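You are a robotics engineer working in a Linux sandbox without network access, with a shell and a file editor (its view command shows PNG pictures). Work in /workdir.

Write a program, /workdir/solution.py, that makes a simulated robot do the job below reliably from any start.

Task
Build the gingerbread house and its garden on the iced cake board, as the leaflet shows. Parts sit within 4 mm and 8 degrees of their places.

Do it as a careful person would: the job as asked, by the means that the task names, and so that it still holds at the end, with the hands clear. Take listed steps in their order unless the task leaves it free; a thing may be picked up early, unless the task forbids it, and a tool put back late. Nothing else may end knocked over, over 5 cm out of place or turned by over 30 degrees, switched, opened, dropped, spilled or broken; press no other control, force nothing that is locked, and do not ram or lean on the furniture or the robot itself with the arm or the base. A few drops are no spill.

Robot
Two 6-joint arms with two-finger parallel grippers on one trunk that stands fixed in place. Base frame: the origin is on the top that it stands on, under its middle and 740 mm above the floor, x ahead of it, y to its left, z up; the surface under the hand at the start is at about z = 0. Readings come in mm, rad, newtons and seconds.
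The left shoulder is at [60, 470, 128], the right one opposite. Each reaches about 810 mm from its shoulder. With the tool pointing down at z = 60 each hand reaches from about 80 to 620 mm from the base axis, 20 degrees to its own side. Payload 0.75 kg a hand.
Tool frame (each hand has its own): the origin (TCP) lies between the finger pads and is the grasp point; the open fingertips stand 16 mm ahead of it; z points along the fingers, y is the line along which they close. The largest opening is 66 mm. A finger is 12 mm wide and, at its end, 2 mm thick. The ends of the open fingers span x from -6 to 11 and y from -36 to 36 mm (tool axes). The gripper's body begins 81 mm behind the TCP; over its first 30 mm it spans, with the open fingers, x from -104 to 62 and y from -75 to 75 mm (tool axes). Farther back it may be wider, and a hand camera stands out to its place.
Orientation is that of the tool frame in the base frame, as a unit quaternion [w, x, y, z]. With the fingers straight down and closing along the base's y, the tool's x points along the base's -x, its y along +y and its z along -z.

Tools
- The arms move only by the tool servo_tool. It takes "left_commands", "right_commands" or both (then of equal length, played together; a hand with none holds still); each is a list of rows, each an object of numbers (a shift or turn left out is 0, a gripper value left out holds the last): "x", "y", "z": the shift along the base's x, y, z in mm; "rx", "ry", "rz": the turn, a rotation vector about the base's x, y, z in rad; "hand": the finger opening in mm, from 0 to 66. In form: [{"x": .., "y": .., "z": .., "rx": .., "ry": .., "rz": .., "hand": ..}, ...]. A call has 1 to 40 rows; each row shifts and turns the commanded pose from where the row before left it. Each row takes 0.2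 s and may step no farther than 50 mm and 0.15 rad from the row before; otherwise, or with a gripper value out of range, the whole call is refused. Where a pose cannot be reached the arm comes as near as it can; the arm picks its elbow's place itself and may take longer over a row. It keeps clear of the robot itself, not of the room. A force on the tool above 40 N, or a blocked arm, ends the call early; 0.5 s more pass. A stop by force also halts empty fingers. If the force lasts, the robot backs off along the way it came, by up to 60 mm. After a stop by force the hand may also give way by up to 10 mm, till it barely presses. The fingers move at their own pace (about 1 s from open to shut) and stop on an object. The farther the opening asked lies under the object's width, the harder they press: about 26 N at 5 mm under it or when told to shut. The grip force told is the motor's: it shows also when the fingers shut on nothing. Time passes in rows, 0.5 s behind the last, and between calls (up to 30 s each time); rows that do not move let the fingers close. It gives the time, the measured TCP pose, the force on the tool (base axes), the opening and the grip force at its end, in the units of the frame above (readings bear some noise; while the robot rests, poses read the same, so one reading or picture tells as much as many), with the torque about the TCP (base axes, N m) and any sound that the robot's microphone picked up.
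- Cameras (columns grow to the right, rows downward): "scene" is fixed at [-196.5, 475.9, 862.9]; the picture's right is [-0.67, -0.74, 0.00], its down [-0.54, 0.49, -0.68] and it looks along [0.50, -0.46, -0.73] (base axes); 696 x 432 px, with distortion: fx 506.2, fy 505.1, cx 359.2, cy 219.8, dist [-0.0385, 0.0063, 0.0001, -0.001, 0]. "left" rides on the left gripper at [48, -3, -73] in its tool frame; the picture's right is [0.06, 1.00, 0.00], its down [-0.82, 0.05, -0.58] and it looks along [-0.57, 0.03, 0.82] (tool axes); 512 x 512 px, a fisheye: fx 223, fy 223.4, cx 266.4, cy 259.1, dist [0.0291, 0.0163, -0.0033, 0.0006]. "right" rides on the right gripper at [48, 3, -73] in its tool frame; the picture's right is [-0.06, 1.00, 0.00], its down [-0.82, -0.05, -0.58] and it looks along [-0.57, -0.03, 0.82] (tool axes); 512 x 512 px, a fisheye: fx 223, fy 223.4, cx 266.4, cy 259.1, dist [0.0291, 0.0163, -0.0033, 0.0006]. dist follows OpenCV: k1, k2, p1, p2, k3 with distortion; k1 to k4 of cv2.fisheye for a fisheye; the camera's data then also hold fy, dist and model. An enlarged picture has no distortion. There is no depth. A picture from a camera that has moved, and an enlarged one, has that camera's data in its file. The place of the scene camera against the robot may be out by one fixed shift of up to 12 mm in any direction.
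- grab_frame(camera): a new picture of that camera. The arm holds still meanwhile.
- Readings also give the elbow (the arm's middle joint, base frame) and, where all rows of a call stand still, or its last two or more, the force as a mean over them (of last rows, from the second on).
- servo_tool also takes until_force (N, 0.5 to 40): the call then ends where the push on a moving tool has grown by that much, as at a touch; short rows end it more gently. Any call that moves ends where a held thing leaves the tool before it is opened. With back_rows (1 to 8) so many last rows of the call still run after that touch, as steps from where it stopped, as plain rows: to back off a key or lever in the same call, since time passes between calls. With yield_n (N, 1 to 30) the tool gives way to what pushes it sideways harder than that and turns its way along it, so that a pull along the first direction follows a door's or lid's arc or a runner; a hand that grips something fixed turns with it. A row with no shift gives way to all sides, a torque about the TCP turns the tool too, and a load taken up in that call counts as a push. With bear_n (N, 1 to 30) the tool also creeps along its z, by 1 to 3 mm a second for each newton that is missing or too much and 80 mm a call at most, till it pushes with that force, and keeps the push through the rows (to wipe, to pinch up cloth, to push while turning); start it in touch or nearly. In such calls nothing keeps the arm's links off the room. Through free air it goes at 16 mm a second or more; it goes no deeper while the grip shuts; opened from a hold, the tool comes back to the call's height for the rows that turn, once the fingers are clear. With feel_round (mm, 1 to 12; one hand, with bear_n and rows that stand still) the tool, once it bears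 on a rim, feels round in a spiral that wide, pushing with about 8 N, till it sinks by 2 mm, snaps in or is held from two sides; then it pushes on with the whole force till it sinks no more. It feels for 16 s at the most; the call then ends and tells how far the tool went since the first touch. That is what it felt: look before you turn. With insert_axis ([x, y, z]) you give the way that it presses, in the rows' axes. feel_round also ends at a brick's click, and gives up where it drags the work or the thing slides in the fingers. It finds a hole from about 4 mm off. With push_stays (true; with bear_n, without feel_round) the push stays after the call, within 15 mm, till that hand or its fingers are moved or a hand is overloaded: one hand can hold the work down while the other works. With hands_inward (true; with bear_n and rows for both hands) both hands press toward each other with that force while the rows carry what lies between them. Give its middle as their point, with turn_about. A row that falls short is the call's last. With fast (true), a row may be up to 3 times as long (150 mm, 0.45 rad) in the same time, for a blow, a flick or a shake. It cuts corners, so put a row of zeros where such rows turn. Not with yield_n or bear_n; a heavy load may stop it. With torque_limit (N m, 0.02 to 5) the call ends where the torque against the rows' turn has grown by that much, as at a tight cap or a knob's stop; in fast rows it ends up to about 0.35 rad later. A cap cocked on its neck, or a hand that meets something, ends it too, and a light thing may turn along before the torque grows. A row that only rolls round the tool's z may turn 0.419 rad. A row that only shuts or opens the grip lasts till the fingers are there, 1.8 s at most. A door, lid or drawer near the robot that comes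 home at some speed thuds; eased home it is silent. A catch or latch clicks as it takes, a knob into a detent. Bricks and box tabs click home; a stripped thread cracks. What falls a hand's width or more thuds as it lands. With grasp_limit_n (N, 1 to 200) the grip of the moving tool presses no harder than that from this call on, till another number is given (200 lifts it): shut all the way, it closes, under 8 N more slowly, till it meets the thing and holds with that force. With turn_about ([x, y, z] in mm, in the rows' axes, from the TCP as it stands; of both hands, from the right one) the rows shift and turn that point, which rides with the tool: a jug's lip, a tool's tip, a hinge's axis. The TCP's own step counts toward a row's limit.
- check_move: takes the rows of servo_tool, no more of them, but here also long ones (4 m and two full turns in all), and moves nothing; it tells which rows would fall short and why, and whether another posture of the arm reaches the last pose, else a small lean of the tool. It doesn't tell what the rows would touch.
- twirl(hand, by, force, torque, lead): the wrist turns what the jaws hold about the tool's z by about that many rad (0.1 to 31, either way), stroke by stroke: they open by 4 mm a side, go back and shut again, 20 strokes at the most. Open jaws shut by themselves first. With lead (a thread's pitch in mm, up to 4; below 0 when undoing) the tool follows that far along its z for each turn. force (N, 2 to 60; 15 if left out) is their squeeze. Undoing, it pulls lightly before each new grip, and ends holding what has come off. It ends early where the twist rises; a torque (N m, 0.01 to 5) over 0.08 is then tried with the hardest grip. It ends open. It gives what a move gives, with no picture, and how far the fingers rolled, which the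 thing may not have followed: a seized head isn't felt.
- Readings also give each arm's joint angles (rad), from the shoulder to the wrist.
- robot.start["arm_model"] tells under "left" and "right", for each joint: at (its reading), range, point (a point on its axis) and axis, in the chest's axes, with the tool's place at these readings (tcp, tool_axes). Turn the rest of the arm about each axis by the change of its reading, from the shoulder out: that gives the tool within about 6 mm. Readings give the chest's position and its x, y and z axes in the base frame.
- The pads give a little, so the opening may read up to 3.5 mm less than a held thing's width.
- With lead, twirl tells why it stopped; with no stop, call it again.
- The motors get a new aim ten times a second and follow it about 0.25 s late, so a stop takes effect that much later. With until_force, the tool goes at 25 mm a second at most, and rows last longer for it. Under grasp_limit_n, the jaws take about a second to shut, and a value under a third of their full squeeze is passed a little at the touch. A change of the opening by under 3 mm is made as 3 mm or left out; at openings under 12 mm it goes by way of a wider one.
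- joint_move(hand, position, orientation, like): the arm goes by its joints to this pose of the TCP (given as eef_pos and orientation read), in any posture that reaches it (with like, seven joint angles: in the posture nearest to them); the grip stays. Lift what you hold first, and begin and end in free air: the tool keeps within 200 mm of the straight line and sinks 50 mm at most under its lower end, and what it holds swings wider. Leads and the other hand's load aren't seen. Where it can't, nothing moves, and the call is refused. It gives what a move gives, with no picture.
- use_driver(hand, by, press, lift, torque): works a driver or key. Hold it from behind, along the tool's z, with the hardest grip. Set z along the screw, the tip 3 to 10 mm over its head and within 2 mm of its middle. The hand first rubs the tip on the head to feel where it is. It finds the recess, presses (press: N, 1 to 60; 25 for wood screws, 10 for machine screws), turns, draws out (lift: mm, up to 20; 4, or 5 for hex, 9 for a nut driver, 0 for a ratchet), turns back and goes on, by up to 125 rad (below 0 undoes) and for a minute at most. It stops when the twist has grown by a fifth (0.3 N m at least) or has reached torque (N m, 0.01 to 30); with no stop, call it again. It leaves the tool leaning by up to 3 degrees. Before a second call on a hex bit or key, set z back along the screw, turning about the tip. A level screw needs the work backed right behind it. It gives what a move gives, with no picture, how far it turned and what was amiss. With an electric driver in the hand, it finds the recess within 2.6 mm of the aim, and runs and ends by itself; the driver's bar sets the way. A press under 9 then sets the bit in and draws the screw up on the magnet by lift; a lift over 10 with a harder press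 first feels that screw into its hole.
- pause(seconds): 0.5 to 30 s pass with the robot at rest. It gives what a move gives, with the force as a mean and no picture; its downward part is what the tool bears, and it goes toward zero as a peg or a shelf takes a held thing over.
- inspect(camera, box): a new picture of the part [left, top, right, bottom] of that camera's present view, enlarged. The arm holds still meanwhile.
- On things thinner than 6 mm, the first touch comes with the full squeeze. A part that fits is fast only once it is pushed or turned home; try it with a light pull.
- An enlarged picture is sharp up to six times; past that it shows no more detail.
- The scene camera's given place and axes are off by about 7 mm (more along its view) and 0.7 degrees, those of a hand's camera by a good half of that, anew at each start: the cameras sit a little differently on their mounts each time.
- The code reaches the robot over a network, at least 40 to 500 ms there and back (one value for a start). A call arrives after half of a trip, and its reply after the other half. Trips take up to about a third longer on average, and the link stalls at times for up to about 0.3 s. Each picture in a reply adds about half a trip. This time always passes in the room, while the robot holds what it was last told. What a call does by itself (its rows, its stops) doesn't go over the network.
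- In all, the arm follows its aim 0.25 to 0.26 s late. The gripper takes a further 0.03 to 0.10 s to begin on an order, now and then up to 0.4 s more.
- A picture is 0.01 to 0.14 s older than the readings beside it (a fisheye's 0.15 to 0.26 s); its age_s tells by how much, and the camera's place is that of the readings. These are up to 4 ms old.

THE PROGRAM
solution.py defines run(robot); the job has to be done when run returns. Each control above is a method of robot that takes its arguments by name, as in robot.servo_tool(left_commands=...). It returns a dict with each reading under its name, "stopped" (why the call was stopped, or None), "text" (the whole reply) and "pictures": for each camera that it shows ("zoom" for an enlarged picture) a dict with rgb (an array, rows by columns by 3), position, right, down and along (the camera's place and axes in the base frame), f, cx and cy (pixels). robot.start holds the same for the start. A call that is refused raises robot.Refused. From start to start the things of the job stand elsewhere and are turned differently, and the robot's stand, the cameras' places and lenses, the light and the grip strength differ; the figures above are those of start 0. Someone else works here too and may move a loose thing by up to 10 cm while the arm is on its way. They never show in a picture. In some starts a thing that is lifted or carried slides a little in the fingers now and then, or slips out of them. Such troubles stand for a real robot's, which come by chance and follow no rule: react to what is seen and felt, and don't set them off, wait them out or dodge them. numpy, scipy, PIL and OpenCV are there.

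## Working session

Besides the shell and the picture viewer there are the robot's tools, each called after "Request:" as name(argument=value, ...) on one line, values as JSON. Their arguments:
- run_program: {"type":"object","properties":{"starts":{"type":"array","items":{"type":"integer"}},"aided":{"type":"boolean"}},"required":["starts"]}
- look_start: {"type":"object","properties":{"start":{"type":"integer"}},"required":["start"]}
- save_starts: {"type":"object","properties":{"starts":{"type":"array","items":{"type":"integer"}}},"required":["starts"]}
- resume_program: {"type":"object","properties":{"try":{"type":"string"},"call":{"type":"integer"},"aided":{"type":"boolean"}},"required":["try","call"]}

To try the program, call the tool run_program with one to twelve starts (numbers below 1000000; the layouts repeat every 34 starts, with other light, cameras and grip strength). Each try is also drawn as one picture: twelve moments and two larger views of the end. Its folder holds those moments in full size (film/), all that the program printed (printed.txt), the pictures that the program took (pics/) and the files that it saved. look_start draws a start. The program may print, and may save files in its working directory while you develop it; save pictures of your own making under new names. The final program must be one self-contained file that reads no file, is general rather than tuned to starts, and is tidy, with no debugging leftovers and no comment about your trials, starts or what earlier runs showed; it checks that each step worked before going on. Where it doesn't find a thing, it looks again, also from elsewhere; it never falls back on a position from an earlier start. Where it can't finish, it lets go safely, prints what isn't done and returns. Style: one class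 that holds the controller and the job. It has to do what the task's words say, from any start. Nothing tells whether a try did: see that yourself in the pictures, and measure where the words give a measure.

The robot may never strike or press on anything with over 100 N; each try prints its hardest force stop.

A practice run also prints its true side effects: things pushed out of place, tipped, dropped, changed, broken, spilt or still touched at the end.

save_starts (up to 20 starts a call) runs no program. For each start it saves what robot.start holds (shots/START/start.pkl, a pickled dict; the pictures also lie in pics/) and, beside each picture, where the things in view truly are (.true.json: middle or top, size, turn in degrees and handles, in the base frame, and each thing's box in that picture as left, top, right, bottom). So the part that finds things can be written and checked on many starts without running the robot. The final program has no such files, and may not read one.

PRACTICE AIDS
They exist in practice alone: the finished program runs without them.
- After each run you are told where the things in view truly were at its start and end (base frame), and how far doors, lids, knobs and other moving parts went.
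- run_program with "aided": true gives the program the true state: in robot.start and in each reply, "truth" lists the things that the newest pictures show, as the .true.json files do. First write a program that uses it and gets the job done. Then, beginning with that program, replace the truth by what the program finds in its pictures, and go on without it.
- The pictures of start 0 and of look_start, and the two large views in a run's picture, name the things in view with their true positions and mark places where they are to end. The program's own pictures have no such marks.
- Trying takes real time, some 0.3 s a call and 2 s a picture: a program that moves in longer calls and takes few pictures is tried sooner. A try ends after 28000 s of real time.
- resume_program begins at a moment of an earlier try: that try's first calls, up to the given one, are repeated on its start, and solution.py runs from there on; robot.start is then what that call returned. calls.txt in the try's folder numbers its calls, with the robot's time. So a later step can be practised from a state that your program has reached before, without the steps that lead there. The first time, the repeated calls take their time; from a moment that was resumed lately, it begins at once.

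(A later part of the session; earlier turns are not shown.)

```bash
cd /workdir; cat src/geo.py src/arm.py
```

```text
import numpy as np
import cv2
from types import SimpleNamespace as Record
from scipy.spatial import ConvexHull
from scipy.spatial.transform import Rotation


# ---------------------------------------------------------------- poses

def unit(v):
    v = np.asarray(v, float)
    return v / np.maximum(np.linalg.norm(v, axis=-1, keepdims=True), 1e-12)


def turn(vector):
    """Rotation matrix of a rotation vector."""
    return cv2.Rodrigues(np.asarray(vector, float).reshape(3, 1))[0]


def turn_vector(matrix):
    return Rotation.from_matrix(matrix[:3, :3]).as_rotvec()


def pose(x=0.0, y=0.0, z=0.0, yaw=0.0, pitch=0.0, roll=0.0):
    """A shift in mm and turns in degrees about z, then the new y, then the new x."""
    T = np.eye(4)
    T[:3, :3] = Rotation.from_euler('ZYX', [yaw, pitch, roll], degrees=True).as_matrix()
    T[:3, 3] = x, y, z
    return T


def frame(position, axes):
    T = np.eye(4)
    T[:3, :3], T[:3, 3] = axes, position
    return T


def inverse(T):
    return frame(-T[:3, :3].T @ T[:3, 3], T[:3, :3].T)


def carry(T, points):
    return np.asarray(points, float) @ T[:3, :3].T + T[:3, 3]


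def nudged(T, step):
    """T shifted by step[:3] and turned about its origin by step[3:], both in the outer axes."""
    return frame(T[:3, 3] + step[:3], turn(step[3:]) @ T[:3, :3])


def gap(A, B):
    """The step that nudges A to B."""
    return np.r_[B[:3, 3] - A[:3, 3], turn_vector(B[:3, :3] @ A[:3, :3].T)]


def heading(T):
    return np.degrees(np.arctan2(T[1, 0], T[0, 0]))


def spread(*values):
    """Standard deviations of a pose: three in mm and three in degrees (or one of each)."""
    values = np.repeat(values, 6 // len(values)).astype(float)
    return np.r_[values[:3], np.radians(values[3:])]


# ---------------------------------------------------------------- solids

def solid(*groups):
    """A rigid body from groups of (colour, list of point sets); each point set spans a convex piece."""
    pieces, edges = [], []
    for colour, clouds in groups:
        for cloud in clouds:
            cloud = np.asarray(cloud, float)
            hull = ConvexHull(cloud)
            planes = hull.equations[np.unique(hull.equations.round(4) + 0.0, axis=0, return_index=True)[1]]
            middle = (cloud.min(0) + cloud.max(0)) / 2
            for face, corners in enumerate(hull.simplices):
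                for k, other in enumerate(hull.neighbors[face]):
                    a, b = hull.equations[face, :3], hull.equations[other, :3]
                    if other > face and a @ b < 0.9999:
                        edges.append((*cloud[np.delete(corners, k)], a, b, [len(pieces)] * 3))
            pieces.append((planes, middle, np.linalg.norm(cloud - middle, axis=1).max(), colour, cloud))
    planes = np.tile([0.0, 0.0, 0.0, -1.0], (len(pieces), max(len(p[0]) for p in pieces), 1))
    for k, piece in enumerate(pieces):
        planes[k, :len(piece[0])] = piece[0]
    edges = np.array(edges)
    return Record(planes=planes, middles=np.array([p[1] for p in pieces]), radii=np.array([p[2] for p in pieces]),
                  colours=np.array([p[3] for p in pieces]), clouds=[p[4] for p in pieces],
                  corners=np.vstack([p[4] for p in pieces]), edges=edges[:, :4], owners=edges[:, 4, 0].astype(int))


def plate(outline, thickness, y=0.0):
    """A convex outline in x and z, made thick along y."""
    return np.array([(x, y + side * thickness / 2, z) for x, z in outline for side in (-1, 1)], float)


def block(xs, ys, zs):
    return np.array([(x, y, z) for x in xs for y in ys for z in zs], float)


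def lathe(rings, x=0.0, y=0.0, sides=20):
    """A round piece about the z axis from (radius, height) pairs."""
    angles = np.arange(sides) * 2 * np.pi / sides
    return np.array([(x + r * np.cos(a), y + r * np.sin(a), z) for r, z in rings for a in angles])


def mirrored(clouds):
    return [np.asarray(cloud, float) * [side, 1, 1] for cloud in clouds for side in (1, -1)]


def cast(body, T, origin, rays):
    """Distance along each unit ray to the body at pose T (inf where it misses), and the piece that it meets."""
    start, rays = (origin - T[:3, 3]) @ T[:3, :3], rays @ T[:3, :3]
    offsets = body.middles - start
    along = rays @ offsets.T
    ray, piece = np.nonzero(((offsets ** 2).sum(1) - along ** 2 < body.radii ** 2) & (along > -body.radii))
    depth, met = np.full(len(rays), np.inf), np.zeros(len(rays), int)
    if len(ray):
        height = (body.planes[:, :, :3] @ start + body.planes[:, :, 3])[piece]
        rate = np.einsum('npk,nk->np', body.planes[piece, :, :3], rays[ray])
        rate[rate == 0] = 1e-12
        crossing = -height / rate
        enter = np.where(rate < 0, crossing, 0.0).max(1).clip(0)
        hit = np.nonzero(enter < np.where(rate > 0, crossing, np.inf).min(1))[0]
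        hit = hit[np.argsort(-enter[hit])]
        depth[ray[hit]], met[ray[hit]] = enter[hit], piece[hit]
    return depth, met


def rim(body, T, eye, step):
    """Points on the outlines of the body's pieces as seen from eye; step is their spacing as an angle.

    Gives the points, the outward directions (both in the body's frame) and their pieces."""
    eye = (eye - T[:3, 3]) @ T[:3, :3]
    a, b, first, second = body.edges.transpose(1, 0, 2)
    sight = unit((a + b) / 2 - eye)
    on = np.nonzero((first * sight).sum(1) * (second * sight).sum(1) < 0)[0]
    size = np.linalg.norm(np.cross(unit(a[on] - eye), unit(b[on] - eye)), axis=1) / step
    counts = np.floor(size + (on * 0.618) % 1).astype(int)
    edge = np.repeat(on, counts)
    share = (np.arange(len(edge)) - np.repeat(np.cumsum(counts) - counts, counts) + 0.5) / np.repeat(counts, counts)
    points = a[edge] + share[:, None] * (b - a)[edge]
    out = unit(np.cross((b - a)[edge], points - eye))
    out *= np.sign((out * (first + second)[edge]).sum(1))[:, None]
    return points, out, body.owners[edge]


# ---------------------------------------------------------------- cameras

def project(view, points):
    """Pixels of points that are given in the camera's frame."""
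    x, y, z = np.moveaxis(points, -1, 0)
    k = view.dist
    if view.model == 'fisheye':
        r = np.maximum(np.hypot(x, y), 1e-9)
        t = np.arctan2(r, z)
        t2 = np.minimum(t * t, 2.5)
        scale = t * (1 + t2 * (k[0] + t2 * (k[1] + t2 * (k[2] + t2 * k[3])))) / r
        x, y = x * scale, y * scale
    else:
        z = np.maximum(z, 1e-3)
        x, y = x / z, y / z
        if view.model == 'radial':
            r2 = np.minimum(x * x + y * y, 2.0)
            scale = 1 + r2 * (k[0] + r2 * (k[1] + r2 * k[4]))
            x, y = (x * scale + 2 * k[2] * x * y + k[3] * (r2 + 2 * x * x),
                    y * scale + 2 * k[3] * x * y + k[2] * (r2 + 2 * y * y))
    return np.stack([view.f * x + view.cx, view.fy * y + view.cy], -1)


def unproject(view, pixels):
    """Unit rays of pixels, in the camera's frame."""
    pixels = np.asarray(pixels, float).reshape(-1, 1, 2)
    K = np.array([[view.f, 0, view.cx], [0, view.fy, view.cy], [0, 0, 1]])
    undo = cv2.fisheye.undistortPoints if view.model == 'fisheye' else cv2.undistortPoints
    return unit(np.c_[undo(pixels, K, view.dist)[:, 0], np.ones(len(pixels))])


def sample(image, pixels):
    """The image's values at pixels, interpolated; NaN outside of it."""
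    flat = np.clip(pixels, -9, 9999).reshape(-1, 2).astype(np.float32)
    count = len(flat)
    flat = np.vstack([flat, np.zeros((1024 - count % 1024, 2), np.float32)]).reshape(-1, 1024, 2)
    values = cv2.remap(image, flat, None, cv2.INTER_LINEAR, borderMode=cv2.BORDER_CONSTANT, borderValue=(np.nan,) * 4)
    return values.reshape((-1,) + image.shape[2:])[:count].reshape(pixels.shape[:-1] + image.shape[2:])
from geo import *

# ---------------------------------------------------------------- the arms

SIDE = {'left': -1, 'right': 1}
UPPER_ARM, FOREARM, HAND = (59.55, 300.0), 300.0, 200.0
TOOL_AXES = np.array([[0.0, 0, 1], [0, 1, 0], [-1, 0, 0]])
DOWN = pose(pitch=180)


def links(hand, q):
    """The frames of the six joints and of the tool at the joint angles q."""
    s, (waist, shoulder, elbow, twist, wrist, roll) = SIDE[hand], q
    steps = [((60, -470 * s, 128), (0, 0, s * waist)), ((0, 0, 0), (0, shoulder, 0)),
             ((UPPER_ARM[0], 0, UPPER_ARM[1]), (0, elbow - np.pi / 2, 0)), ((FOREARM, 0, 0), (s * twist, 0, 0)),
             ((0, 0, 0), (0, wrist, 0)), ((0, 0, 0), (s * roll, 0, 0))]
    frames = [np.eye(4)]
    for shift, vector in steps:
        frames.append(frames[-1] @ frame(shift, turn(vector)))
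    return frames[1:] + [frames[-1] @ frame((HAND, 0, 0), TOOL_AXES)]


def forward(hand, q):
    return links(hand, q)[-1]


def jacobian(hand, q):
    """How the tool shifts and turns with each joint."""
    frames, s = links(hand, q), SIDE[hand]
    axes = np.array([sign * T[:3, k] for T, k, sign in zip(frames, (2, 1, 1, 0, 1, 0), (s, 1, 1, s, 1, s))])
    return np.c_[np.cross(axes, frames[-1][:3, 3] - np.array([T[:3, 3] for T in frames[:6]])), axes].T


def backward(hand, T):
    """The joint angles, elbow up, that give the tool's pose T; beyond its reach the arm is stretched out."""
    s, upper = SIDE[hand], np.hypot(*UPPER_ARM)
    x, y, z = T[:3, 3] - HAND * T[:3, 2] - [60, -470 * s, 128]
    span, lean = np.sqrt(x * x + y * y + z * z), np.arctan2(*UPPER_ARM)
    at_shoulder = np.arccos(np.clip((upper ** 2 + span ** 2 - FOREARM ** 2) / (2 * upper * span), -1, 1))
    bend = np.arccos(np.clip((span ** 2 - upper ** 2 - FOREARM ** 2) / (2 * upper * FOREARM), -1, 1))
    waist, shoulder, elbow = np.arctan2(y, x), np.arctan2(np.hypot(x, y), z) - at_shoulder - lean, bend + lean
    M = (turn((0, 0, waist)) @ turn((0, shoulder + elbow - np.pi / 2, 0))).T @ T[:3, :3] @ TOOL_AXES.T
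    return np.array([s * waist, shoulder, elbow, s * np.arctan2(M[1, 0], -M[2, 0]),
                     np.arccos(np.clip(M[0, 0], -1, 1)), s * np.arctan2(M[0, 1], M[0, 2])])
```

```bash
cd /workdir; cat src/vision.py
```

```text
from geo import *

# ---------------------------------------------------------------- pictures

BLUE, WHITE, GINGER, COCOA, GREEN, RED, YELLOW, STRIPED, BLACK, WOOD, OTHER = range(11)


def as_view(picture, tint=(1.0, 1.0, 1.0)):
    """A picture with its camera's lens and its pose as it was read, with the colour cast taken out."""
    axes = np.stack([picture['right'], picture['down'], picture['along']], 1)
    u, _, v = np.linalg.svd(axes)
    model = picture.get('model', 'pinhole')
    return Record(raw=np.asarray(picture['rgb']), rgb=np.asarray(picture['rgb'], np.float32) / np.float32(tint),
                  read=frame(picture['position'], u @ v), model=model, f=float(picture['f']),
                  fy=float(picture.get('fy', picture['f'])), cx=picture['cx'] - 0.5, cy=picture['cy'] - 0.5,
                  dist=np.array(picture.get('dist', [0.0] * 5), float), masks={})


def ramp(values, low, high):
    return np.clip((values - low) / (high - low), 0, 1)


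def likeness(view, colour):
    """How much each pixel looks like one of the kit's colours, from 0 to 1."""
    if colour not in view.masks:
        r, g, b = np.moveaxis(cv2.GaussianBlur(view.rgb, (0, 0), 0.8) + 6, -1, 0)
        warm, deep, top = np.log(r / g), np.log(g / b), np.maximum(r, g)
        view.masks[colour] = {
            BLUE: lambda: ramp(-warm - deep, 0.09, 0.22) * ramp(b, 35, 50),
            WHITE: lambda: ramp(np.abs(warm + deep), 0.36, 0.2) * ramp(np.abs(warm), 0.2, 0.1) * ramp(g, 70, 100),
            GINGER: lambda: ramp(warm, 0.33, 0.48) * ramp(deep, 0.05, 0.2),
            COCOA: lambda: ramp(warm, 0.14, 0.28) * ramp(top, 150, 115) * ramp(warm - deep, -0.08, 0.06),
            GREEN: lambda: ramp(-warm, 0.03, 0.2) * ramp(deep, 0.1, 0.25),
            RED: lambda: ramp(warm - 1.5 * deep.clip(0), 0.3, 0.6) * ramp(r, 50, 70),
            YELLOW: lambda: ramp(deep, 0.7, 1.0) * ramp(warm, 0.55, 0.42),
            STRIPED: lambda: ramp(deep, 0.24, 0.12) * ramp(top, 50, 70),
            BLACK: lambda: ramp(top, 85, 60) * ramp(np.abs(warm), 0.22, 0.14) * ramp(np.abs(deep), 0.3, 0.2),
            WOOD: lambda: ramp(deep, 0.12, 0.24) * ramp(warm, -0.05, 0.03) * ramp(warm, 0.45, 0.33),
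        }[colour]().astype(np.float32)
    return view.masks[colour]


def first_met(things, origin, rays):
    """Depth, colour and thing's number of what each ray meets first."""
    depth, colour, which = np.full(len(rays), np.inf), np.full(len(rays), OTHER), np.full(len(rays), -1)
    for k, thing in enumerate(things):
        d, piece = cast(thing.body, thing.T, origin, rays)
        nearer = d < depth
        depth[nearer], colour[nearer], which[nearer] = d[nearer], thing.body.colours[piece[nearer]], k
    return depth, colour, which


def outline(view, thing, things, spacing=4.0, margin=2.5):
    """Points on the visible outline of a thing, with their outward directions and the colours on both sides."""
    eye = view.T[:3, 3]
    points, out, piece = rim(thing.body, thing.T, eye, spacing / view.f)
    world = carry(thing.T, points)
    local = carry(inverse(view.T), world)
    pixels = project(view, local)
    reach = np.linalg.norm(local, axis=1)
    height, width = view.rgb.shape[:2]
    keep = (local[:, 2] > 0.4 * reach) & (pixels > 3).all(1) & (pixels < [width - 4, height - 4]).all(1)
    keep &= thing.body.colours[piece] != OTHER
    points, out, piece, world, reach = points[keep], out[keep], piece[keep], world[keep], reach[keep]
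    aside = out @ thing.T[:3, :3].T * (reach / view.f)[:, None]
    rays = unit(np.vstack([world, world - margin * aside, world + 0.3 * aside, world + margin * aside]) - eye)
    depth, colour, which = (a.reshape(4, -1) for a in first_met(things, eye, rays))
    own = thing.body.colours[piece]
    keep = (depth[0] > reach - 0.6) & (colour[1] == own) & (colour[2] == colour[3])
    keep &= depth[2:].min(0) > reach * (1 - 3 * margin / view.f) - 2
    keep &= (colour[2] != own) | (depth[2] > reach + 6)
    return Record(view=view, thing=thing, points=points[keep], out=out[keep], inside=own[keep], outside=colour[2][keep])


def in_picture(rim_points, T_view=None, T_thing=None):
    """Pixels and outward normals of an outline's points."""
    view = rim_points.view
    T = inverse(view.T if T_view is None else T_view) @ (rim_points.thing.T if T_thing is None else T_thing)
    local = carry(T, rim_points.points)
    pixels = project(view, local)
    along = project(view, local + 0.1 * unit(np.cross(local, rim_points.out @ T[:3, :3].T))) - pixels
    normals = unit(along[:, ::-1] * [1, -1])
    outward = project(view, local + 0.1 * rim_points.out @ T[:3, :3].T) - pixels
    return pixels, normals * np.sign((normals * outward).sum(1))[:, None]


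def find_edges(line, reach):
    """Looks along each outline point's normal, up to reach pixels, for the edge of its colour."""
    view, half = line.view, 3
    pixels, normals = in_picture(line)
    count = len(pixels)
    steps = np.arange(-reach - 2 * half, reach + 2 * half + 1)
    path = pixels[:, None] + steps[:, None] * normals[:, None]
    across = 1.2 * (normals[:, ::-1] * [1, -1])[:, None]
    rgb = sum(sample(view.rgb, path + k * across) for k in (-1, 0, 1)) / 3
    like = np.zeros(path.shape[:2], np.float32)
    for colour in np.unique(line.inside):
        like[line.inside == colour] = sample(likeness(view, colour), path[line.inside == colour])
    dark = sample(likeness(view, BLACK), path)

    def sides(values):
        inner = sum(values[:, half - k:values.shape[1] - half - k] for k in range(1, half + 1)) / half
        return inner, sum(values[:, half + k:values.shape[1] - half + k] for k in range(1, half + 1)) / half

    inner, outer = sides(like)
    mix = rgb - 0.6 * rgb.mean(-1, keepdims=True)
    before, after = sides(mix)
    contrast = np.linalg.norm(before - after, axis=-1)
    same = (line.inside == line.outside)[:, None]
    score = np.where(same, np.minimum(inner, outer) * ramp(contrast, 2, 14), inner - outer)
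    score = np.nan_to_num(score * np.where((line.outside == BLACK)[:, None], 1, 1 - sides(dark)[1]))[:, half:-half]
    offsets = steps[2 * half:-2 * half]
    best = np.argmax(score * np.exp(-0.5 * (offsets / (reach + 1.0)) ** 2), axis=1)
    rows = np.arange(count)
    way = unit((before - after)[rows, best + half])
    slope = np.nan_to_num(-np.gradient((mix * way[:, None]).sum(-1), axis=1)).clip(0)
    slope = cv2.GaussianBlur(slope, (5, 1), 0.9) if count else slope
    near = best[:, None] + 2 * half + np.arange(-2, 3)
    peak = near[rows, np.argmax(slope[rows[:, None], near], axis=1)]
    left, middle, right = (slope[rows, peak + k] for k in (-1, 0, 1))
    bend = 2 * middle - left - right
    line.found = (score[rows, best] > 0.35) & (middle >= left) & (middle >= right) & (bend > 1e-3)
    line.offsets = steps[peak] + 0.5 * (right - left) / np.maximum(bend, 1e-3)
    line.targets, line.normals = pixels + line.offsets[:, None] * normals, normals
    return line


def pixel_rates(view, world):
    """How the pixels of points move as the points move along the outer axes."""
    local = carry(inverse(view.T), world)
    return np.stack([project(view, local + 0.05 * axis) - project(view, local - 0.05 * axis)
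                     for axis in view.T[:3, :3]], -1) / 0.1


def tie(a, b, sigma, on_a=None, on_b=None):
    """States that a frame on a and a frame on b coincide, within sigma along the former's axes."""
    return a, np.eye(4) if on_a is None else on_a, b, np.eye(4) if on_b is None else on_b, sigma


def anchor(b, sigma, pivot=None):
    """Ties b to where it is now; pivot is the frame about which it may turn."""
    pivot = b.T if pivot is None else pivot
    return tie(Record(T=pivot.copy()), b, sigma, on_b=inverse(b.T) @ pivot)


def adjust(lines, free, ties, scale):
    """Moves the free views and things so that the outlines meet the edges found; gives the covariance."""
    slot = {id(item): slice(6 * k, 6 * k + 6) for k, item in enumerate(free)}
    size = 6 * len(free)
    for _ in range(4):
        H, g = 1e-9 * np.eye(size), np.zeros(size)
        for line in lines:
            if not line.found.any():
                continue
            view, normals = line.view, line.normals[line.found]
            world = carry(line.thing.T, line.points[line.found])
            local = carry(inverse(view.T), world)
            miss = ((line.targets[line.found] - project(view, local)) * normals).sum(1)
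            pull = np.einsum('nk,nkj->nj', normals, pixel_rates(view, world))
            J = np.zeros((len(miss), size))
            for item, sign in ((line.thing, 1), (view, -1)):
                if id(item) in slot:
                    J[:, slot[id(item)]] = sign * np.c_[pull, np.cross(world - item.T[:3, 3], pull)]
            noise = 0.6 ** 2 + (0.25 * view.f / np.linalg.norm(local, axis=1)) ** 2
            weight = 1 / (1 + miss ** 2 / (scale ** 2 + noise / 3)) ** 2 / (noise + scale ** 2)
            H += J.T @ (J * weight[:, None])
            g += J.T @ (weight * miss)
        for a, on_a, b, on_b, sigma in ties:
            A, B = a.T @ on_a, b.T @ on_b
            axes = np.kron(np.eye(2), A[:3, :3].T) / sigma[:, None]
            J = np.zeros((6, size))
            for item, sign in ((b, 1), (a, -1)):
                if id(item) in slot:
                    lever = np.eye(6)
                    lever[:3, 3:] = np.cross(B[:3, 3] - item.T[:3, 3], np.eye(3))
                    J[:, slot[id(item)]] = sign * axes @ lever
            H += J.T @ J
            g -= J.T @ axes @ gap(A, B)
        step = np.linalg.solve(H, g)
        for item in free:
            item.T = nudged(item.T, step[slot[id(item)]])
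    return np.linalg.inv(H)


def refine(pairs, things, free, ties, reaches=(8, 4, 3, 2)):
    """Fits the free poses to the edges of each (view, thing) pair; gives the outlines and the covariance."""
    for reach in reaches:
        lines = [find_edges(outline(view, thing, things), reach) for view, thing in pairs]
        covariance = adjust(lines, free, ties, reach / 4)
    return lines, covariance


def stencil(view, thing, things, widths=(2, 5, 9), limit=400):
    """Points just within and just around a thing's outline, with the colour that they have or lack."""
    line = outline(view, thing, things, spacing=3.0)
    keep = line.inside != line.outside
    eye, world = view.T[:3, 3], carry(thing.T, line.points[keep])
    aside = line.out[keep] @ thing.T[:3, :3].T * np.linalg.norm(world - eye, axis=1)[:, None] / view.f
    steps = np.r_[widths, np.negative(widths)]
    points = (world + steps[:, None, None] * aside).reshape(-1, 3)
    colours, within = np.tile(line.inside[keep], len(steps)), np.repeat(steps < 0, len(world))
    met = first_met(things, eye, unit(points - eye))[1]
    chosen = np.nonzero((met == colours) == within)[0]
    chosen = np.random.default_rng(0).permutation(chosen)[:limit]
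    within = within[chosen]
    weights = np.where(within, 1 / max(within.sum(), 8), -1 / max((~within).sum(), 8))
    return Record(view=view, points=points[chosen], colours=colours[chosen], weights=weights)


def agreement(marks, moved=None):
    """How well a stencil fits its picture, up to 1; moved holds its points for many poses."""
    pixels = project(marks.view, carry(inverse(marks.view.T), marks.points if moved is None else moved))
    total = np.zeros(pixels.shape[:-2])
    for colour in np.unique(marks.colours):
        own = marks.colours == colour
        total += np.nan_to_num(sample(likeness(marks.view, colour), pixels[..., own, :])) @ marks.weights[own]
    return total


def search(pairs, things, item, sigma, pivot=None, tries=1200):
    """Moves a view or a thing to where the outlines of the pairs fit best, within about sigma about pivot."""
    pivot = item.T if pivot is None else pivot
    stencils = [stencil(view, thing, things, limit=max(120, 400 // len(pairs))) for view, thing in pairs]
    stencils = [marks for marks in stencils if len(marks.points) > 8]
    if not stencils:
        return 0.0
    centre, axes = pivot[:3, 3], np.kron(np.eye(2), pivot[:3, :3]) * sigma
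    motion = np.zeros((6, 6))
    for marks in stencils:
        rates = pixel_rates(marks.view, marks.points)
        J = np.concatenate([rates, np.cross((marks.points - centre)[:, None], rates)], -1).reshape(-1, 6) @ axes
        motion += J.T @ J / len(marks.points) / len(stencils)
    rng = np.random.default_rng(1)
    pool = np.vstack([np.zeros(6), rng.normal(size=(tries, 6)) * 1.2])
    for pixels in (6.0, 4.0, 2.5, 1.5, 1.0, 0.7):
        steps = pool @ axes.T
        turns = Rotation.from_rotvec(steps[:, 3:]).as_matrix().transpose(0, 2, 1)
        fit = sum(agreement(marks, (marks.points - centre) @ turns + (centre + steps[:, :3])[:, None])
                  for marks in stencils) / len(stencils)
        order = np.argsort(0.003 * (pool ** 2).sum(1) - fit)
        best, quality = steps[order[0]], fit[order[0]]
        shape = np.linalg.cholesky(np.linalg.inv(2 * np.eye(6) + motion / pixels ** 2))
        elite = pool[order[:int(6 * pixels) + 4]]
        pool = np.vstack([elite, elite[rng.integers(len(elite), size=300)] + rng.normal(size=(300, 6)) @ shape.T * 0.7])
    shift = frame(centre + best[:3] - turn(best[3:]) @ centre, turn(best[3:]))
    item.T = (inverse(shift) if hasattr(item, 'rgb') else shift) @ item.T
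    return float(quality)
```

```bash
cd /workdir; cat dev/dv.py dev/boardfit.py dev/kin0.py dev/kin1.py dev/kin2.py dev/logwrap.py dev/explib.py; cat solution.py | head -150
```

```text
import sys,os,json,glob,time,pickle
sys.path[:0]=['/workdir/src','/workdir/tmp','/workdir/dev']
from vision import *
from montage import montage
import cam
np.set_printoptions(precision=2,suppress=True,linewidth=170)
def lview(path,tint=(1,1,1)):
    v=as_view(cam.load(path),tint); v.T=v.read.copy(); v.path=path; return v
def draw(view,lines,s=2,edges=True):
    im=cv2.resize(view.raw[:,:,::-1],None,fx=s,fy=s,interpolation=cv2.INTER_CUBIC)
    for l in lines:
        if l.view is not view or not len(l.points): continue
        px,n=in_picture(l)
        for k,p in enumerate(px):
            ok=hasattr(l,'found') and l.found[k]
            q=tuple(np.round(((p+.5)*s-.5)*16).astype(int))
            if ok and edges: cv2.line(im,q,tuple(np.round(((l.targets[k]+.5)*s-.5)*16).astype(int)),(0,255,255),1,cv2.LINE_AA,4)
            cv2.circle(im,q,16,(0,200,0) if ok else (255,0,255),-1,cv2.LINE_AA,4)
    return im
def paramfit(make,P,names,lines,thing_filter,free,ties,scale=0.7,prior=2.0):
    """one GN step on shape params; uses signed distance of edge lines (same topology assumed by nearest edge)."""
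    slot={id(it):slice(6*k,6*k+6) for k,it in enumerate(free)}; n=6*len(free); m=len(names)
    base=make(P); alts=[make({**P,k:P[k]+0.05}) for k in names]
    H=1e-9*np.eye(n+m); g=np.zeros(n+m); H[n:,n:]+=np.eye(m)/prior**2; res=[]
    key=lambda b,e:None
    # map each edge end to the corner index
    from scipy.spatial import cKDTree
    offs=np.cumsum([0]+[len(c) for c in base.clouds])
    ia=np.array([offs[o]+np.argmin(np.linalg.norm(base.clouds[o]-e[0],axis=1)) for e,o in zip(base.edges,base.owners)])
    ib=np.array([offs[o]+np.argmin(np.linalg.norm(base.clouds[o]-e[1],axis=1)) for e,o in zip(base.edges,base.owners)])
    D=np.stack([(a.corners-base.corners)/0.05 for a in alts],-1)
    a,b=base.edges[:,0],base.edges[:,1]
    for l in lines:
        if not l.found.any(): continue
        v=l.view; N=l.normals[l.found]; pts=l.points[l.found]; W=carry(l.thing.T,pts); loc=carry(inverse(v.T),W)
        miss=((l.targets[l.found]-project(v,loc))*N).sum(1); pull=np.einsum('nk,nkj->nj',N,pixel_rates(v,W))
        J=np.zeros((len(miss),n+m))
        for it,sg in((l.thing,1),(v,-1)):
            if id(it) in slot: J[:,slot[id(it)]]=sg*np.c_[pull,np.cross(W-it.T[:3,3],pull)]
        if thing_filter(l.thing):
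            t=(((pts[:,None]-a)*(b-a)).sum(-1)/((b-a)**2).sum(-1)).clip(0,1); d=np.linalg.norm(a+t[...,None]*(b-a)-pts[:,None],axis=-1); e=d.argmin(1); t=t[np.arange(len(e)),e][:,None,None]
            dP=(1-t)*D[ia[e]]+t*D[ib[e]]; J[:,n:]=np.einsum('nj,njm->nm',pull@l.thing.T[:3,:3],dP)
            res.append(miss*np.linalg.norm(loc,axis=1)/v.f)
        noise=0.6**2+(0.25*v.f/np.linalg.norm(loc,axis=1))**2
        w=1/(1+miss**2/(scale**2+noise/3))**2/(noise+scale**2)
        H+=J.T@(J*w[:,None]); g+=J.T@(w*miss)
    for a_,on_a,b_,on_b,sigma in ties:
        A,B=a_.T@on_a,b_.T@on_b; axes=np.kron(np.eye(2),A[:3,:3].T)/sigma[:,None]; J=np.zeros((6,n+m))
        for it,sg in((b_,1),(a_,-1)):
            if id(it) in slot:
                lever=np.eye(6); lever[:3,3:]=np.cross(B[:3,3]-it.T[:3,3],np.eye(3)); J[:,slot[id(it)]]=sg*axes@lever
        H+=J.T@J; g-=J.T@axes@gap(A,B)
    st=np.linalg.solve(H,g)
    for it in free: it.T=nudged(it.T,st[slot[id(it)]])
    res=np.concatenate(res); sd=np.sqrt(np.diag(np.linalg.inv(H)))[n:]
    return {**P,**{k:P[k]+st[n+i] for i,k in enumerate(names)}},np.median(np.abs(res)),dict(zip(names,sd))
from dv import *
P0=dict(z0=12,h=12,w=4,g=4.5,ch=2,ct=1,cb=1,fl=48,fe=33,sw=10,gl=64,ge=59,dl=14,dx=26,tl=14,tx=15.5,te=28,ol=18,oe=13,oy=-24,ox=-21,
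   cr=10,chh=18,lr=8.75,lh=16,dr=7.5,dz=0.5,ix=135,iy=115,d0=0,d1=4.5,d2=9,d3=5.7,d4=0,dy0=-26,ddy=-19,gy0=5,gy1=85,trx=102,try_=50,fx=80,fy=-98,cx=26,lx=92,ly=-40,bz=9,se=0.0)
def board(p):
    p=Record(**p)
    def rail(x,y,yaw,off,L):
        prof=[(off,0),(off+p.w,0),(off+p.w,p.h-p.cb),(off+p.w-p.ct,p.h),(off+p.ch,p.h),(off,p.h-p.ch*1.5)]
        return carry(pose(x,y,p.z0,yaw),plate(prof,L))
    def pair(x,y,yaw,L): return [rail(x,y,yaw+a,p.g,L) for a in (90,-90)]
    def stops(x,y,yaw,e): return [rail(x,y,yaw+a,e,p.sw) for a in (0,180)]
    blue=pair(0,p.gy1,0,p.gl)+stops(0,p.gy1,0,p.ge)+stops(0,p.gy0,0,p.ge)+pair(p.ox,p.oy,90,p.ol)+stops(p.ox,p.oy,90,p.oe)
    for s in (1,-1):
        blue+=pair(s*p.dx,p.gy0,0,p.dl)+pair(s*p.fx,p.fy,0,p.fl)+stops(s*p.fx,p.fy,0,p.fe)+stops(s*p.trx,p.try_,90,p.te)
        for t in (1,-1): blue+=pair(s*p.trx,p.try_+t*p.tx,90,p.tl)
        blue.append(lathe([(p.cr,p.z0),(p.cr,p.z0+p.chh)],s*p.cx,p.fy))
    blue.append(lathe([(p.lr,p.z0),(p.lr,p.z0+p.lh)],p.lx,p.ly))
    dots=[lathe([(p.dr,p.z0-1),(p.dr,p.z0+p.dz)],x,p.dy0+k*p.ddy) for k,x in enumerate((p.d0,p.d1,p.d2,p.d3,p.d4))]
    return solid((BLUE,blue),(COCOA,dots),(WHITE,[block((-138,138),(-118,118),(0,p.bz))]),(WHITE,[block((-p.ix,p.ix),(-p.iy,p.iy),(1,p.z0))]))
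if __name__=='__main__':
    B=Record(body=board(P0),T=pose(264,-55,0,-174))
    ims=[]
    for k in ('007_right','008_zoom','010_zoom','019_zoom','029_zoom','049_zoom'):
        v=lview(f'../runs/005_start0/pics/{k}.png',(1.04,1,0.95)); t=time.time()
        l=outline(v,B,[B]); find_edges(l,10); print(time.time()-t,len(l.points))
        ims.append(draw(v,[l],1,False))
    montage(ims,3,'../tmp/a.png')
from dv import *
def qpose(r,h):
    q=r[h+'_orientation']; return frame(r[h+'_eef_pos'],Rotation.from_quat(list(q[1:])+[q[0]]).as_matrix())
def logs(run): return pickle.load(open(f'/workdir/runs/{run}/log.pkl','rb'))
if __name__=='__main__':
    from scipy.optimize import least_squares
    L=logs('006_start17')
    def fk(q,h,p):
        s=1 if h=='right' else -1
        T=pose(p[0],-s*p[1],p[2],np.degrees(s*q[0]))@pose(pitch=np.degrees(q[1]))@pose(p[3],0,p[4])@pose(pitch=np.degrees(q[3]+p[7]))@pose(roll=np.degrees(s*q[4]),yaw=0)
        return T
    m=L[0][2]['arm_model']
    for h in m:
        print(h,np.array(m[h]['at']));print(np.array(m[h]['point']).tolist(),np.array(m[h]['axis']).round(3).tolist(),m[h]['tcp'])
    def fk2(q,h):
        a=m[h]; T=np.eye(4)
        for j in range(7):
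            if j==2: continue
            Rm=turn(unit(a['axis'][j])*(q[j]-a['at'][j])); p=np.array(a['point'][j]); T=T@frame(p-Rm@p,Rm)
        return pose(0,0,128)@T@frame(a['tcp'],np.array(a['tool_axes']).T)
    for h in m:
        E=np.array([gap(fk2(r[h+'_joint angles'],h),qpose(r,h)) for n,k,r in L if h+'_joint angles' in r])
        print(h,E.mean(0)*[1,1,1,57,57,57],E.std(0)*[1,1,1,57,57,57],np.abs(E).max(0))
    print([ (n,list(r.keys())) for n,k,r in L if n=='grab_frame'][0])
    print([ (n,list(r.keys()),r['text']) for n,k,r in L if n=='inspect'][0])
    L=logs('006_start2')
    for i,(n,k,r) in enumerate(L):
        if n=='servo_tool' and 'right_commands' in k and 20<i<75: print(i,r['right_eef_pos'],r['right_elbow'],r['right_joint angles'],r['right_ft_force'],[x for x in r['text'].split('\n') if not x.startswith(('left','right','chest','clock'))])
from kin0 import *
from arm import *
from boardfit import board,P0
P,_=pickle.load(open('../tmp/board.pkl','rb')); P.update(z0=14,bz=10.5)
def q6(r,h): return np.delete(r[h+'_joint angles'],2)
def tint_of(pic):
    im=pic['rgb'][40:230,130:400].reshape(-1,3).astype(float); s=im.min(1); ok=(im.max(1)<252)&(s>120)&(im.max(1)/(s+1)<1.25)
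    m=np.median(im[ok],0); return m/m[1]
if __name__=='__main__':
  out={}
  for run in ('006_start17','006_start2','006_start19'):
    L=logs(run); t=[x for x in L[0][2]['truth'] if 'board' in x['name']][0]
    B=Record(body=board(P),T=pose(*t['centre'][:2],0,t['yaw']))
    for h in ('left','right'):
        E=np.array([gap(forward(h,q6(r,h)),qpose(r,h)) for n,k,r in L if h+'_joint angles' in r]); Q=np.array([backward(h,qpose(r,h))-q6(r,h) for n,k,r in L if h+'_joint angles' in r])
        print(h,E.mean(0)*[1,1,1,57,57,57],E.std(0),np.abs(Q).max(0)*1000)
    last=None;rows=[];tint={}
    for i,(n,k,r) in enumerate(L):
        if n=='servo_tool': last=r
        if n=='grab_frame' and i>72 and k['camera']!='scene':
            h=k['camera']; pic=r['pictures'][h]
            if h not in tint: tint[h]=tint_of(pic); print(tint)
            v=as_view(pic,tint[h]); v.T=v.read.copy(); tcp=qpose(last,h)
            qy=search([(v,B)],[B],v,spread(5,2.5),tcp)
            ls,C=refine([(v,B)],[B],[v],[anchor(v,spread(8,5))],(4,3,2,2))
            rows.append((h,q6(last,h),tcp,v.read,v.T,qy,C,i,last))
    out[run]=rows
  pickle.dump(out,open('../tmp/kin.pkl','wb'))
  for h,q,tcp,rd,T,qy,C,i,last in out['006_start17']:
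    true=T@inverse(rd)@tcp; e=gap(tcp,true)
    print(h[0],i,q,'e',e[:3],np.degrees(e[3:]),'dq',np.degrees(backward(h,true)-backward(h,tcp)),round(qy,2))
from kin1 import *
from scipy.optimize import least_squares
out=pickle.load(open('../tmp/kin.pkl','rb'))
def grav(h,q):
    F=links(h,q); s=SIDE[h]
    ax=[sg*T[:3,k] for T,k,sg in zip(F,(2,1,1,0,1,0),(s,1,1,s,1,s))]
    ms=[(1,0.8,carry(F[1],[20,0,210])),(2,0.4,carry(F[2],[100,0,0])),(3,0.45,carry(F[3],[250,0,0])),(4,0.12,carry(F[4],[45,0,10])),(5,0.65,carry(F[6],[-15,0,-100]))]
    return np.array([sum(m*9.81e-3*ax[j]@np.cross(c-F[j][:3,3],[0,0,-1]) for i,m,c in ms if i>=j) for j in range(6)])
for run,rows in out.items():
  L=logs(run)
  rows=[r for r in rows if r[5]>0.65]
  G=[grav(r[0],r[1]) for r in rows]
  D=[]
  for r in rows:
      prev=[x for n,k,x in L[:r[7]] if n=='servo_tool'][-2]; D.append(np.sign(r[1]-q6(prev,r[0]))*(np.abs(r[1]-q6(prev,r[0]))>0.01))
  for mode in ('off','grav','sign','all'):
    def res(p,show=False):
        E=[];Bd=nudged(np.eye(4),p[:6]*[1,1,1,.01,.01,.01])
        for (h,q,tcp,rd,T,qy,C,i,last),g,d in zip(rows,G,D):
            a=p[6:36] if h=='left' else p[36:]
            dq=np.radians(a[:6]+(mode!='off')*a[12:18]*g+(mode in('sign','all'))*a[18:24]*np.tanh(g/0.05)+(mode=='all')*a[24:30]*d)
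            true=forward(h,q+dq)@inverse(forward(h,q))@tcp
            M=nudged(inverse(tcp)@rd,a[6:12]*[1,1,1,.01745,.01745,.01745])
            e=gap(true,Bd@T@inverse(M)); E.append(np.r_[e[:3],np.degrees(e[3:])])
        E=np.array(E)
        if show: return E
        pr=np.r_[[2]*6,([3]*6+[3]*3+[.5]*3+[1]*6+[1]*6+[.5]*6)*2]
        return np.r_[(E/[.5,.5,.5,.15,.15,.15]).ravel(),p/pr]
    p=least_squares(res,np.zeros(66),loss='soft_l1',max_nfev=8).x; E=res(p,True); hs=np.array([r[0] for r in rows])
    print(run,mode,'L',E[hs=='left'].std(0),'R',E[hs=='right'].std(0))
    if mode in('all',): print(p[:6]);print(p[6:36].reshape(5,6).tolist().__repr__().replace(' ','') if 0 else np.c_[p[6:36].reshape(5,6),p[36:].reshape(5,6)])
import pickle
class Log:
    def __init__(s,robot):
        s.r=robot; s.start=robot.start; s.Refused=robot.Refused; s.rows=[('start',{},s.strip(robot.start))]
    def strip(s,r):
        d={k:v for k,v in r.items() if k!='pictures'}; d['pictures']={c:dict(p) for c,p in (r.get('pictures') or {}).items()}; return d
    def __getattr__(s,n):
        def f(**k):
            r=getattr(s.r,n)(**k); s.rows.append((n,k,s.strip(r))); return r
        return f
    def save(s): pickle.dump(s.rows,open('log.pkl','wb'))
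import numpy as np, json, time
from scipy.spatial.transform import Rotation as R
np.set_printoptions(precision=2,suppress=True,linewidth=160)
DOWN=np.array([[-1.,0,0],[0,1,0],[0,0,-1]])
def rz(a): return R.from_euler('z',a,degrees=True).as_matrix()
def ry(a): return R.from_euler('y',a,degrees=True).as_matrix()
def rx(a): return R.from_euler('x',a,degrees=True).as_matrix()
class X:
    def __init__(s,robot):
        s.r=robot; s.last=robot.start
        s.cmd={h:s.read(h) for h in('left','right')}
    def read(s,h):
        q=s.last[h+'_orientation']; return np.array(s.last[h+'_eef_pos'],float),R.from_quat(list(q[1:])+[q[0]]).as_matrix()
    def move(s,h,p,M=None,hand=None,step=40,rot=0.13,hold=1,**kw):
        p0,M0=s.cmd[h]; M=M0 if M is None else M; p=np.array(p,float)
        dv=R.from_matrix(M@M0.T).as_rotvec(); n=int(max(1,np.ceil(np.linalg.norm(p-p0)/step),np.ceil(np.linalg.norm(dv)/rot)))
        row=dict(zip(('x','y','z','rx','ry','rz'),map(float,np.r_[p-p0,dv]/n)))
        if hand is not None: row['hand']=hand
        s.last=s.r.servo_tool(**{h+'_commands':[row]*n+[{}]*hold},**kw); s.cmd[h]=(p,M)
        q,N=s.read(h)
        print(h,'cmd',p,'err',q-p,np.degrees(R.from_matrix(N@M.T).as_rotvec()),'F',s.last[h+'_ft_force'],'w',s.last[h+'_width'],s.last['stopped'],np.array(s.last[h+'_joint angles']))
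    def aim(s,h,cam,target,up=20,hand=None):
        cam=np.array(cam,float); d=np.array(target,float)-cam
        yaw=np.degrees(np.arctan2(d[1],d[0])); pitch=np.degrees(np.arctan2(np.hypot(d[0],d[1]),-d[2]))+up-35
        M=rz(yaw)@ry(-pitch)@DOWN
        s.move(h,cam-M@np.array([48,0,-73.]),M,hand=hand)
    def shot(s,c):
        r=s.r.grab_frame(camera=c); s.pic=r['pictures'][c]; return s.pic
    def px(s,p,P):
        c=np.stack([p['right'],p['down'],p['along']])@(np.array(P,float)-p['position'])
        if p.get('model')=='fisheye':
            r=np.hypot(c[0],c[1]); th=np.arctan2(r,c[2]); k=p['dist']; d=th*(1+k[0]*th**2+k[1]*th**4+k[2]*th**6)/r
        else: d=1/c[2]
        return np.array([p['cx']+p['f']*c[0]*d,p['cy']+p['f']*c[1]*d])
    def zoom(s,c,P,half):
        u=s.px(s.pic,P); H,W=s.pic['rgb'].shape[:2]
        u=np.clip(u,half,[W-half-1,H-half-1])
        return s.r.inspect(camera=c,box=[int(u[0]-half),int(u[1]-half),int(u[0]+half),int(u[1]+half)])
import numpy as np, json, time
from scipy.spatial.transform import Rotation as R
np.set_printoptions(precision=2,suppress=True,linewidth=160)
DOWN=np.array([[-1.,0,0],[0,1,0],[0,0,-1]])
def rz(a): return R.from_euler('z',a,degrees=True).as_matrix()
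def ry(a): return R.from_euler('y',a,degrees=True).as_matrix()
def rx(a): return R.from_euler('x',a,degrees=True).as_matrix()
class X:
    def __init__(s,robot):
        s.r=robot; s.last=robot.start
        s.cmd={h:s.read(h) for h in('left','right')}
    def read(s,h):
        q=s.last[h+'_orientation']; return np.array(s.last[h+'_eef_pos'],float),R.from_quat(list(q[1:])+[q[0]]).as_matrix()
    def move(s,h,p,M=None,hand=None,step=40,rot=0.13,hold=1,**kw):
        p0,M0=s.cmd[h]; M=M0 if M is None else M; p=np.array(p,float)
        dv=R.from_matrix(M@M0.T).as_rotvec(); n=int(max(1,np.ceil(np.linalg.norm(p-p0)/step),np.ceil(np.linalg.norm(dv)/rot)))
        row=dict(zip(('x','y','z','rx','ry','rz'),map(float,np.r_[p-p0,dv]/n)))
        if hand is not None: row['hand']=hand
        s.last=s.r.servo_tool(**{h+'_commands':[row]*n+[{}]*hold},**kw); s.cmd[h]=(p,M)
        q,N=s.read(h)
        print(h,'cmd',p,'err',q-p,np.degrees(R.from_matrix(N@M.T).as_rotvec()),'F',s.last[h+'_ft_force'],'w',s.last[h+'_width'],s.last['stopped'],np.array(s.last[h+'_joint angles']))
    def aim(s,h,cam,target,up=20,hand=None):
        cam=np.array(cam,float); d=np.array(target,float)-cam
        yaw=np.degrees(np.arctan2(d[1],d[0])); pitch=np.degrees(np.arctan2(np.hypot(d[0],d[1]),-d[2]))+up-35
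        M=rz(yaw)@ry(-pitch)@DOWN
        s.move(h,cam-M@np.array([48,0,-73.]),M,hand=hand)
    def shot(s,c):
        r=s.r.grab_frame(camera=c); s.pic=r['pictures'][c]; return s.pic
    def px(s,p,P):
        c=np.stack([p['right'],p['down'],p['along']])@(np.array(P,float)-p['position'])
        if p.get('model')=='fisheye':
            r=np.hypot(c[0],c[1]); th=np.arctan2(r,c[2]); k=p['dist']; d=th*(1+k[0]*th**2+k[1]*th**4+k[2]*th**6)/r
        else: d=1/c[2]
        return np.array([p['cx']+p['f']*c[0]*d,p['cy']+p['f']*c[1]*d])
    def zoom(s,c,P,half):
        u=s.px(s.pic,P); H,W=s.pic['rgb'].shape[:2]
        u=np.clip(u,half,[W-half-1,H-half-1])
        return s.r.inspect(camera=c,box=[int(u[0]-half),int(u[1]-half),int(u[0]+half),int(u[1]+half)])
import pickle
class Log:
    def __init__(s,robot):
        s.r=robot; s.start=robot.start; s.Refused=robot.Refused; s.rows=[('start',{},s.strip(robot.start))]
    def strip(s,r):
        d={k:v for k,v in r.items() if k!='pictures'}; d['pictures']={c:dict(p) for c,p in (r.get('pictures') or {}).items()}; return d
    def __getattr__(s,n):
        def f(**k):
            r=getattr(s.r,n)(**k); s.rows.append((n,k,s.strip(r))); return r
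        return f
    def save(s): pickle.dump(s.rows,open('log.pkl','wb'))
def run(robot):
    robot=Log(robot)
    try: job(robot)
    finally: robot.save()
def job(robot):
    x=X(robot); T={}
    for t in robot.start['truth']: T.setdefault(t['name'],[]).append(np.array(t['centre']))
    B=T['iced cake board'][0]
    x.move('left',[300,330,300],DOWN); x.move('right',[300,-330,300],DOWN)
    def view(h,cam,P,halves):
        x.aim(h,cam,P,up=18); assert x.cmd[h][0][2]>135; x.shot(h)
        for Q,hf in halves: x.zoom(h,Q,hf)
    G=(T['doorway gable'][0]+T['window gable'][0])/2; D=T['chocolate door biscuit'][0]
    for d in ([-190,0,170],[-120,130,190],[-110,-150,190],[-10,0,230],[30,170,200]):
        view('left',G+d,G+[-35,0,-10],[(G+[-30,72,-10],75),(G+[-30,-72,-10],75)])
    for r in T['gingerbread roof']:
        for d in ([-20,0,230],[-60,-110,200]): view('left',r+d,r,[(r,75)])
    x.move('left',[300,330,300],DOWN)
    C=D+[120,-100,10]
    for d in ([-180,0,170],[-100,130,175],[-40,-150,175],[-10,0,210],[60,150,175]):
        view('right',C+d,C,[(C+[60,55,0],60),(C+[50,-70,0],60),(C+[-60,-60,0],60),(C+[-80,70,-10],60)])
    x.move('right',[300,-330,300],DOWN)
    x.shot('scene')
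    for P in (C+[60,55,0],C+[30,-80,0],C+[-90,60,-10],G+[-30,72,0],G+[-30,-72,0]): x.zoom('scene',P,36)
    rng=np.random.default_rng(0)
    for h,s in (('left',1),('right',-1)):
        x.move(h,B*[1,1,0]+[10,40*s,130],DOWN)
        for w in (66,40,20,7,0):
            x.move(h,x.cmd[h][0],hand=w,hold=6); x.shot(h); robot.inspect(camera=h,box=[156,150,376,370])
        x.move(h,x.cmd[h][0],hand=66,hold=4)
        for k in range(22):
            yaw=-s*50+[0,40,80,120,80,40,0,-40,-80,-120,-80,-40][k%12]+rng.uniform(-10,10)
            M=rz(yaw)@DOWN
            if k>=12: M=R.from_rotvec(rng.uniform(-.4,.4,3)*[1,1,0]).as_matrix()@M
            x.move(h,B*[1,1,0]+[rng.uniform(-50,50),rng.uniform(-20,90)*s,rng.uniform(90,190)],M,hold=2); x.shot(h)
        x.move(h,B*[1,1,0]+[10,40*s,220],rz(-s*30)@DOWN)
        x.move(h,[300,330*s,300],DOWN)
```

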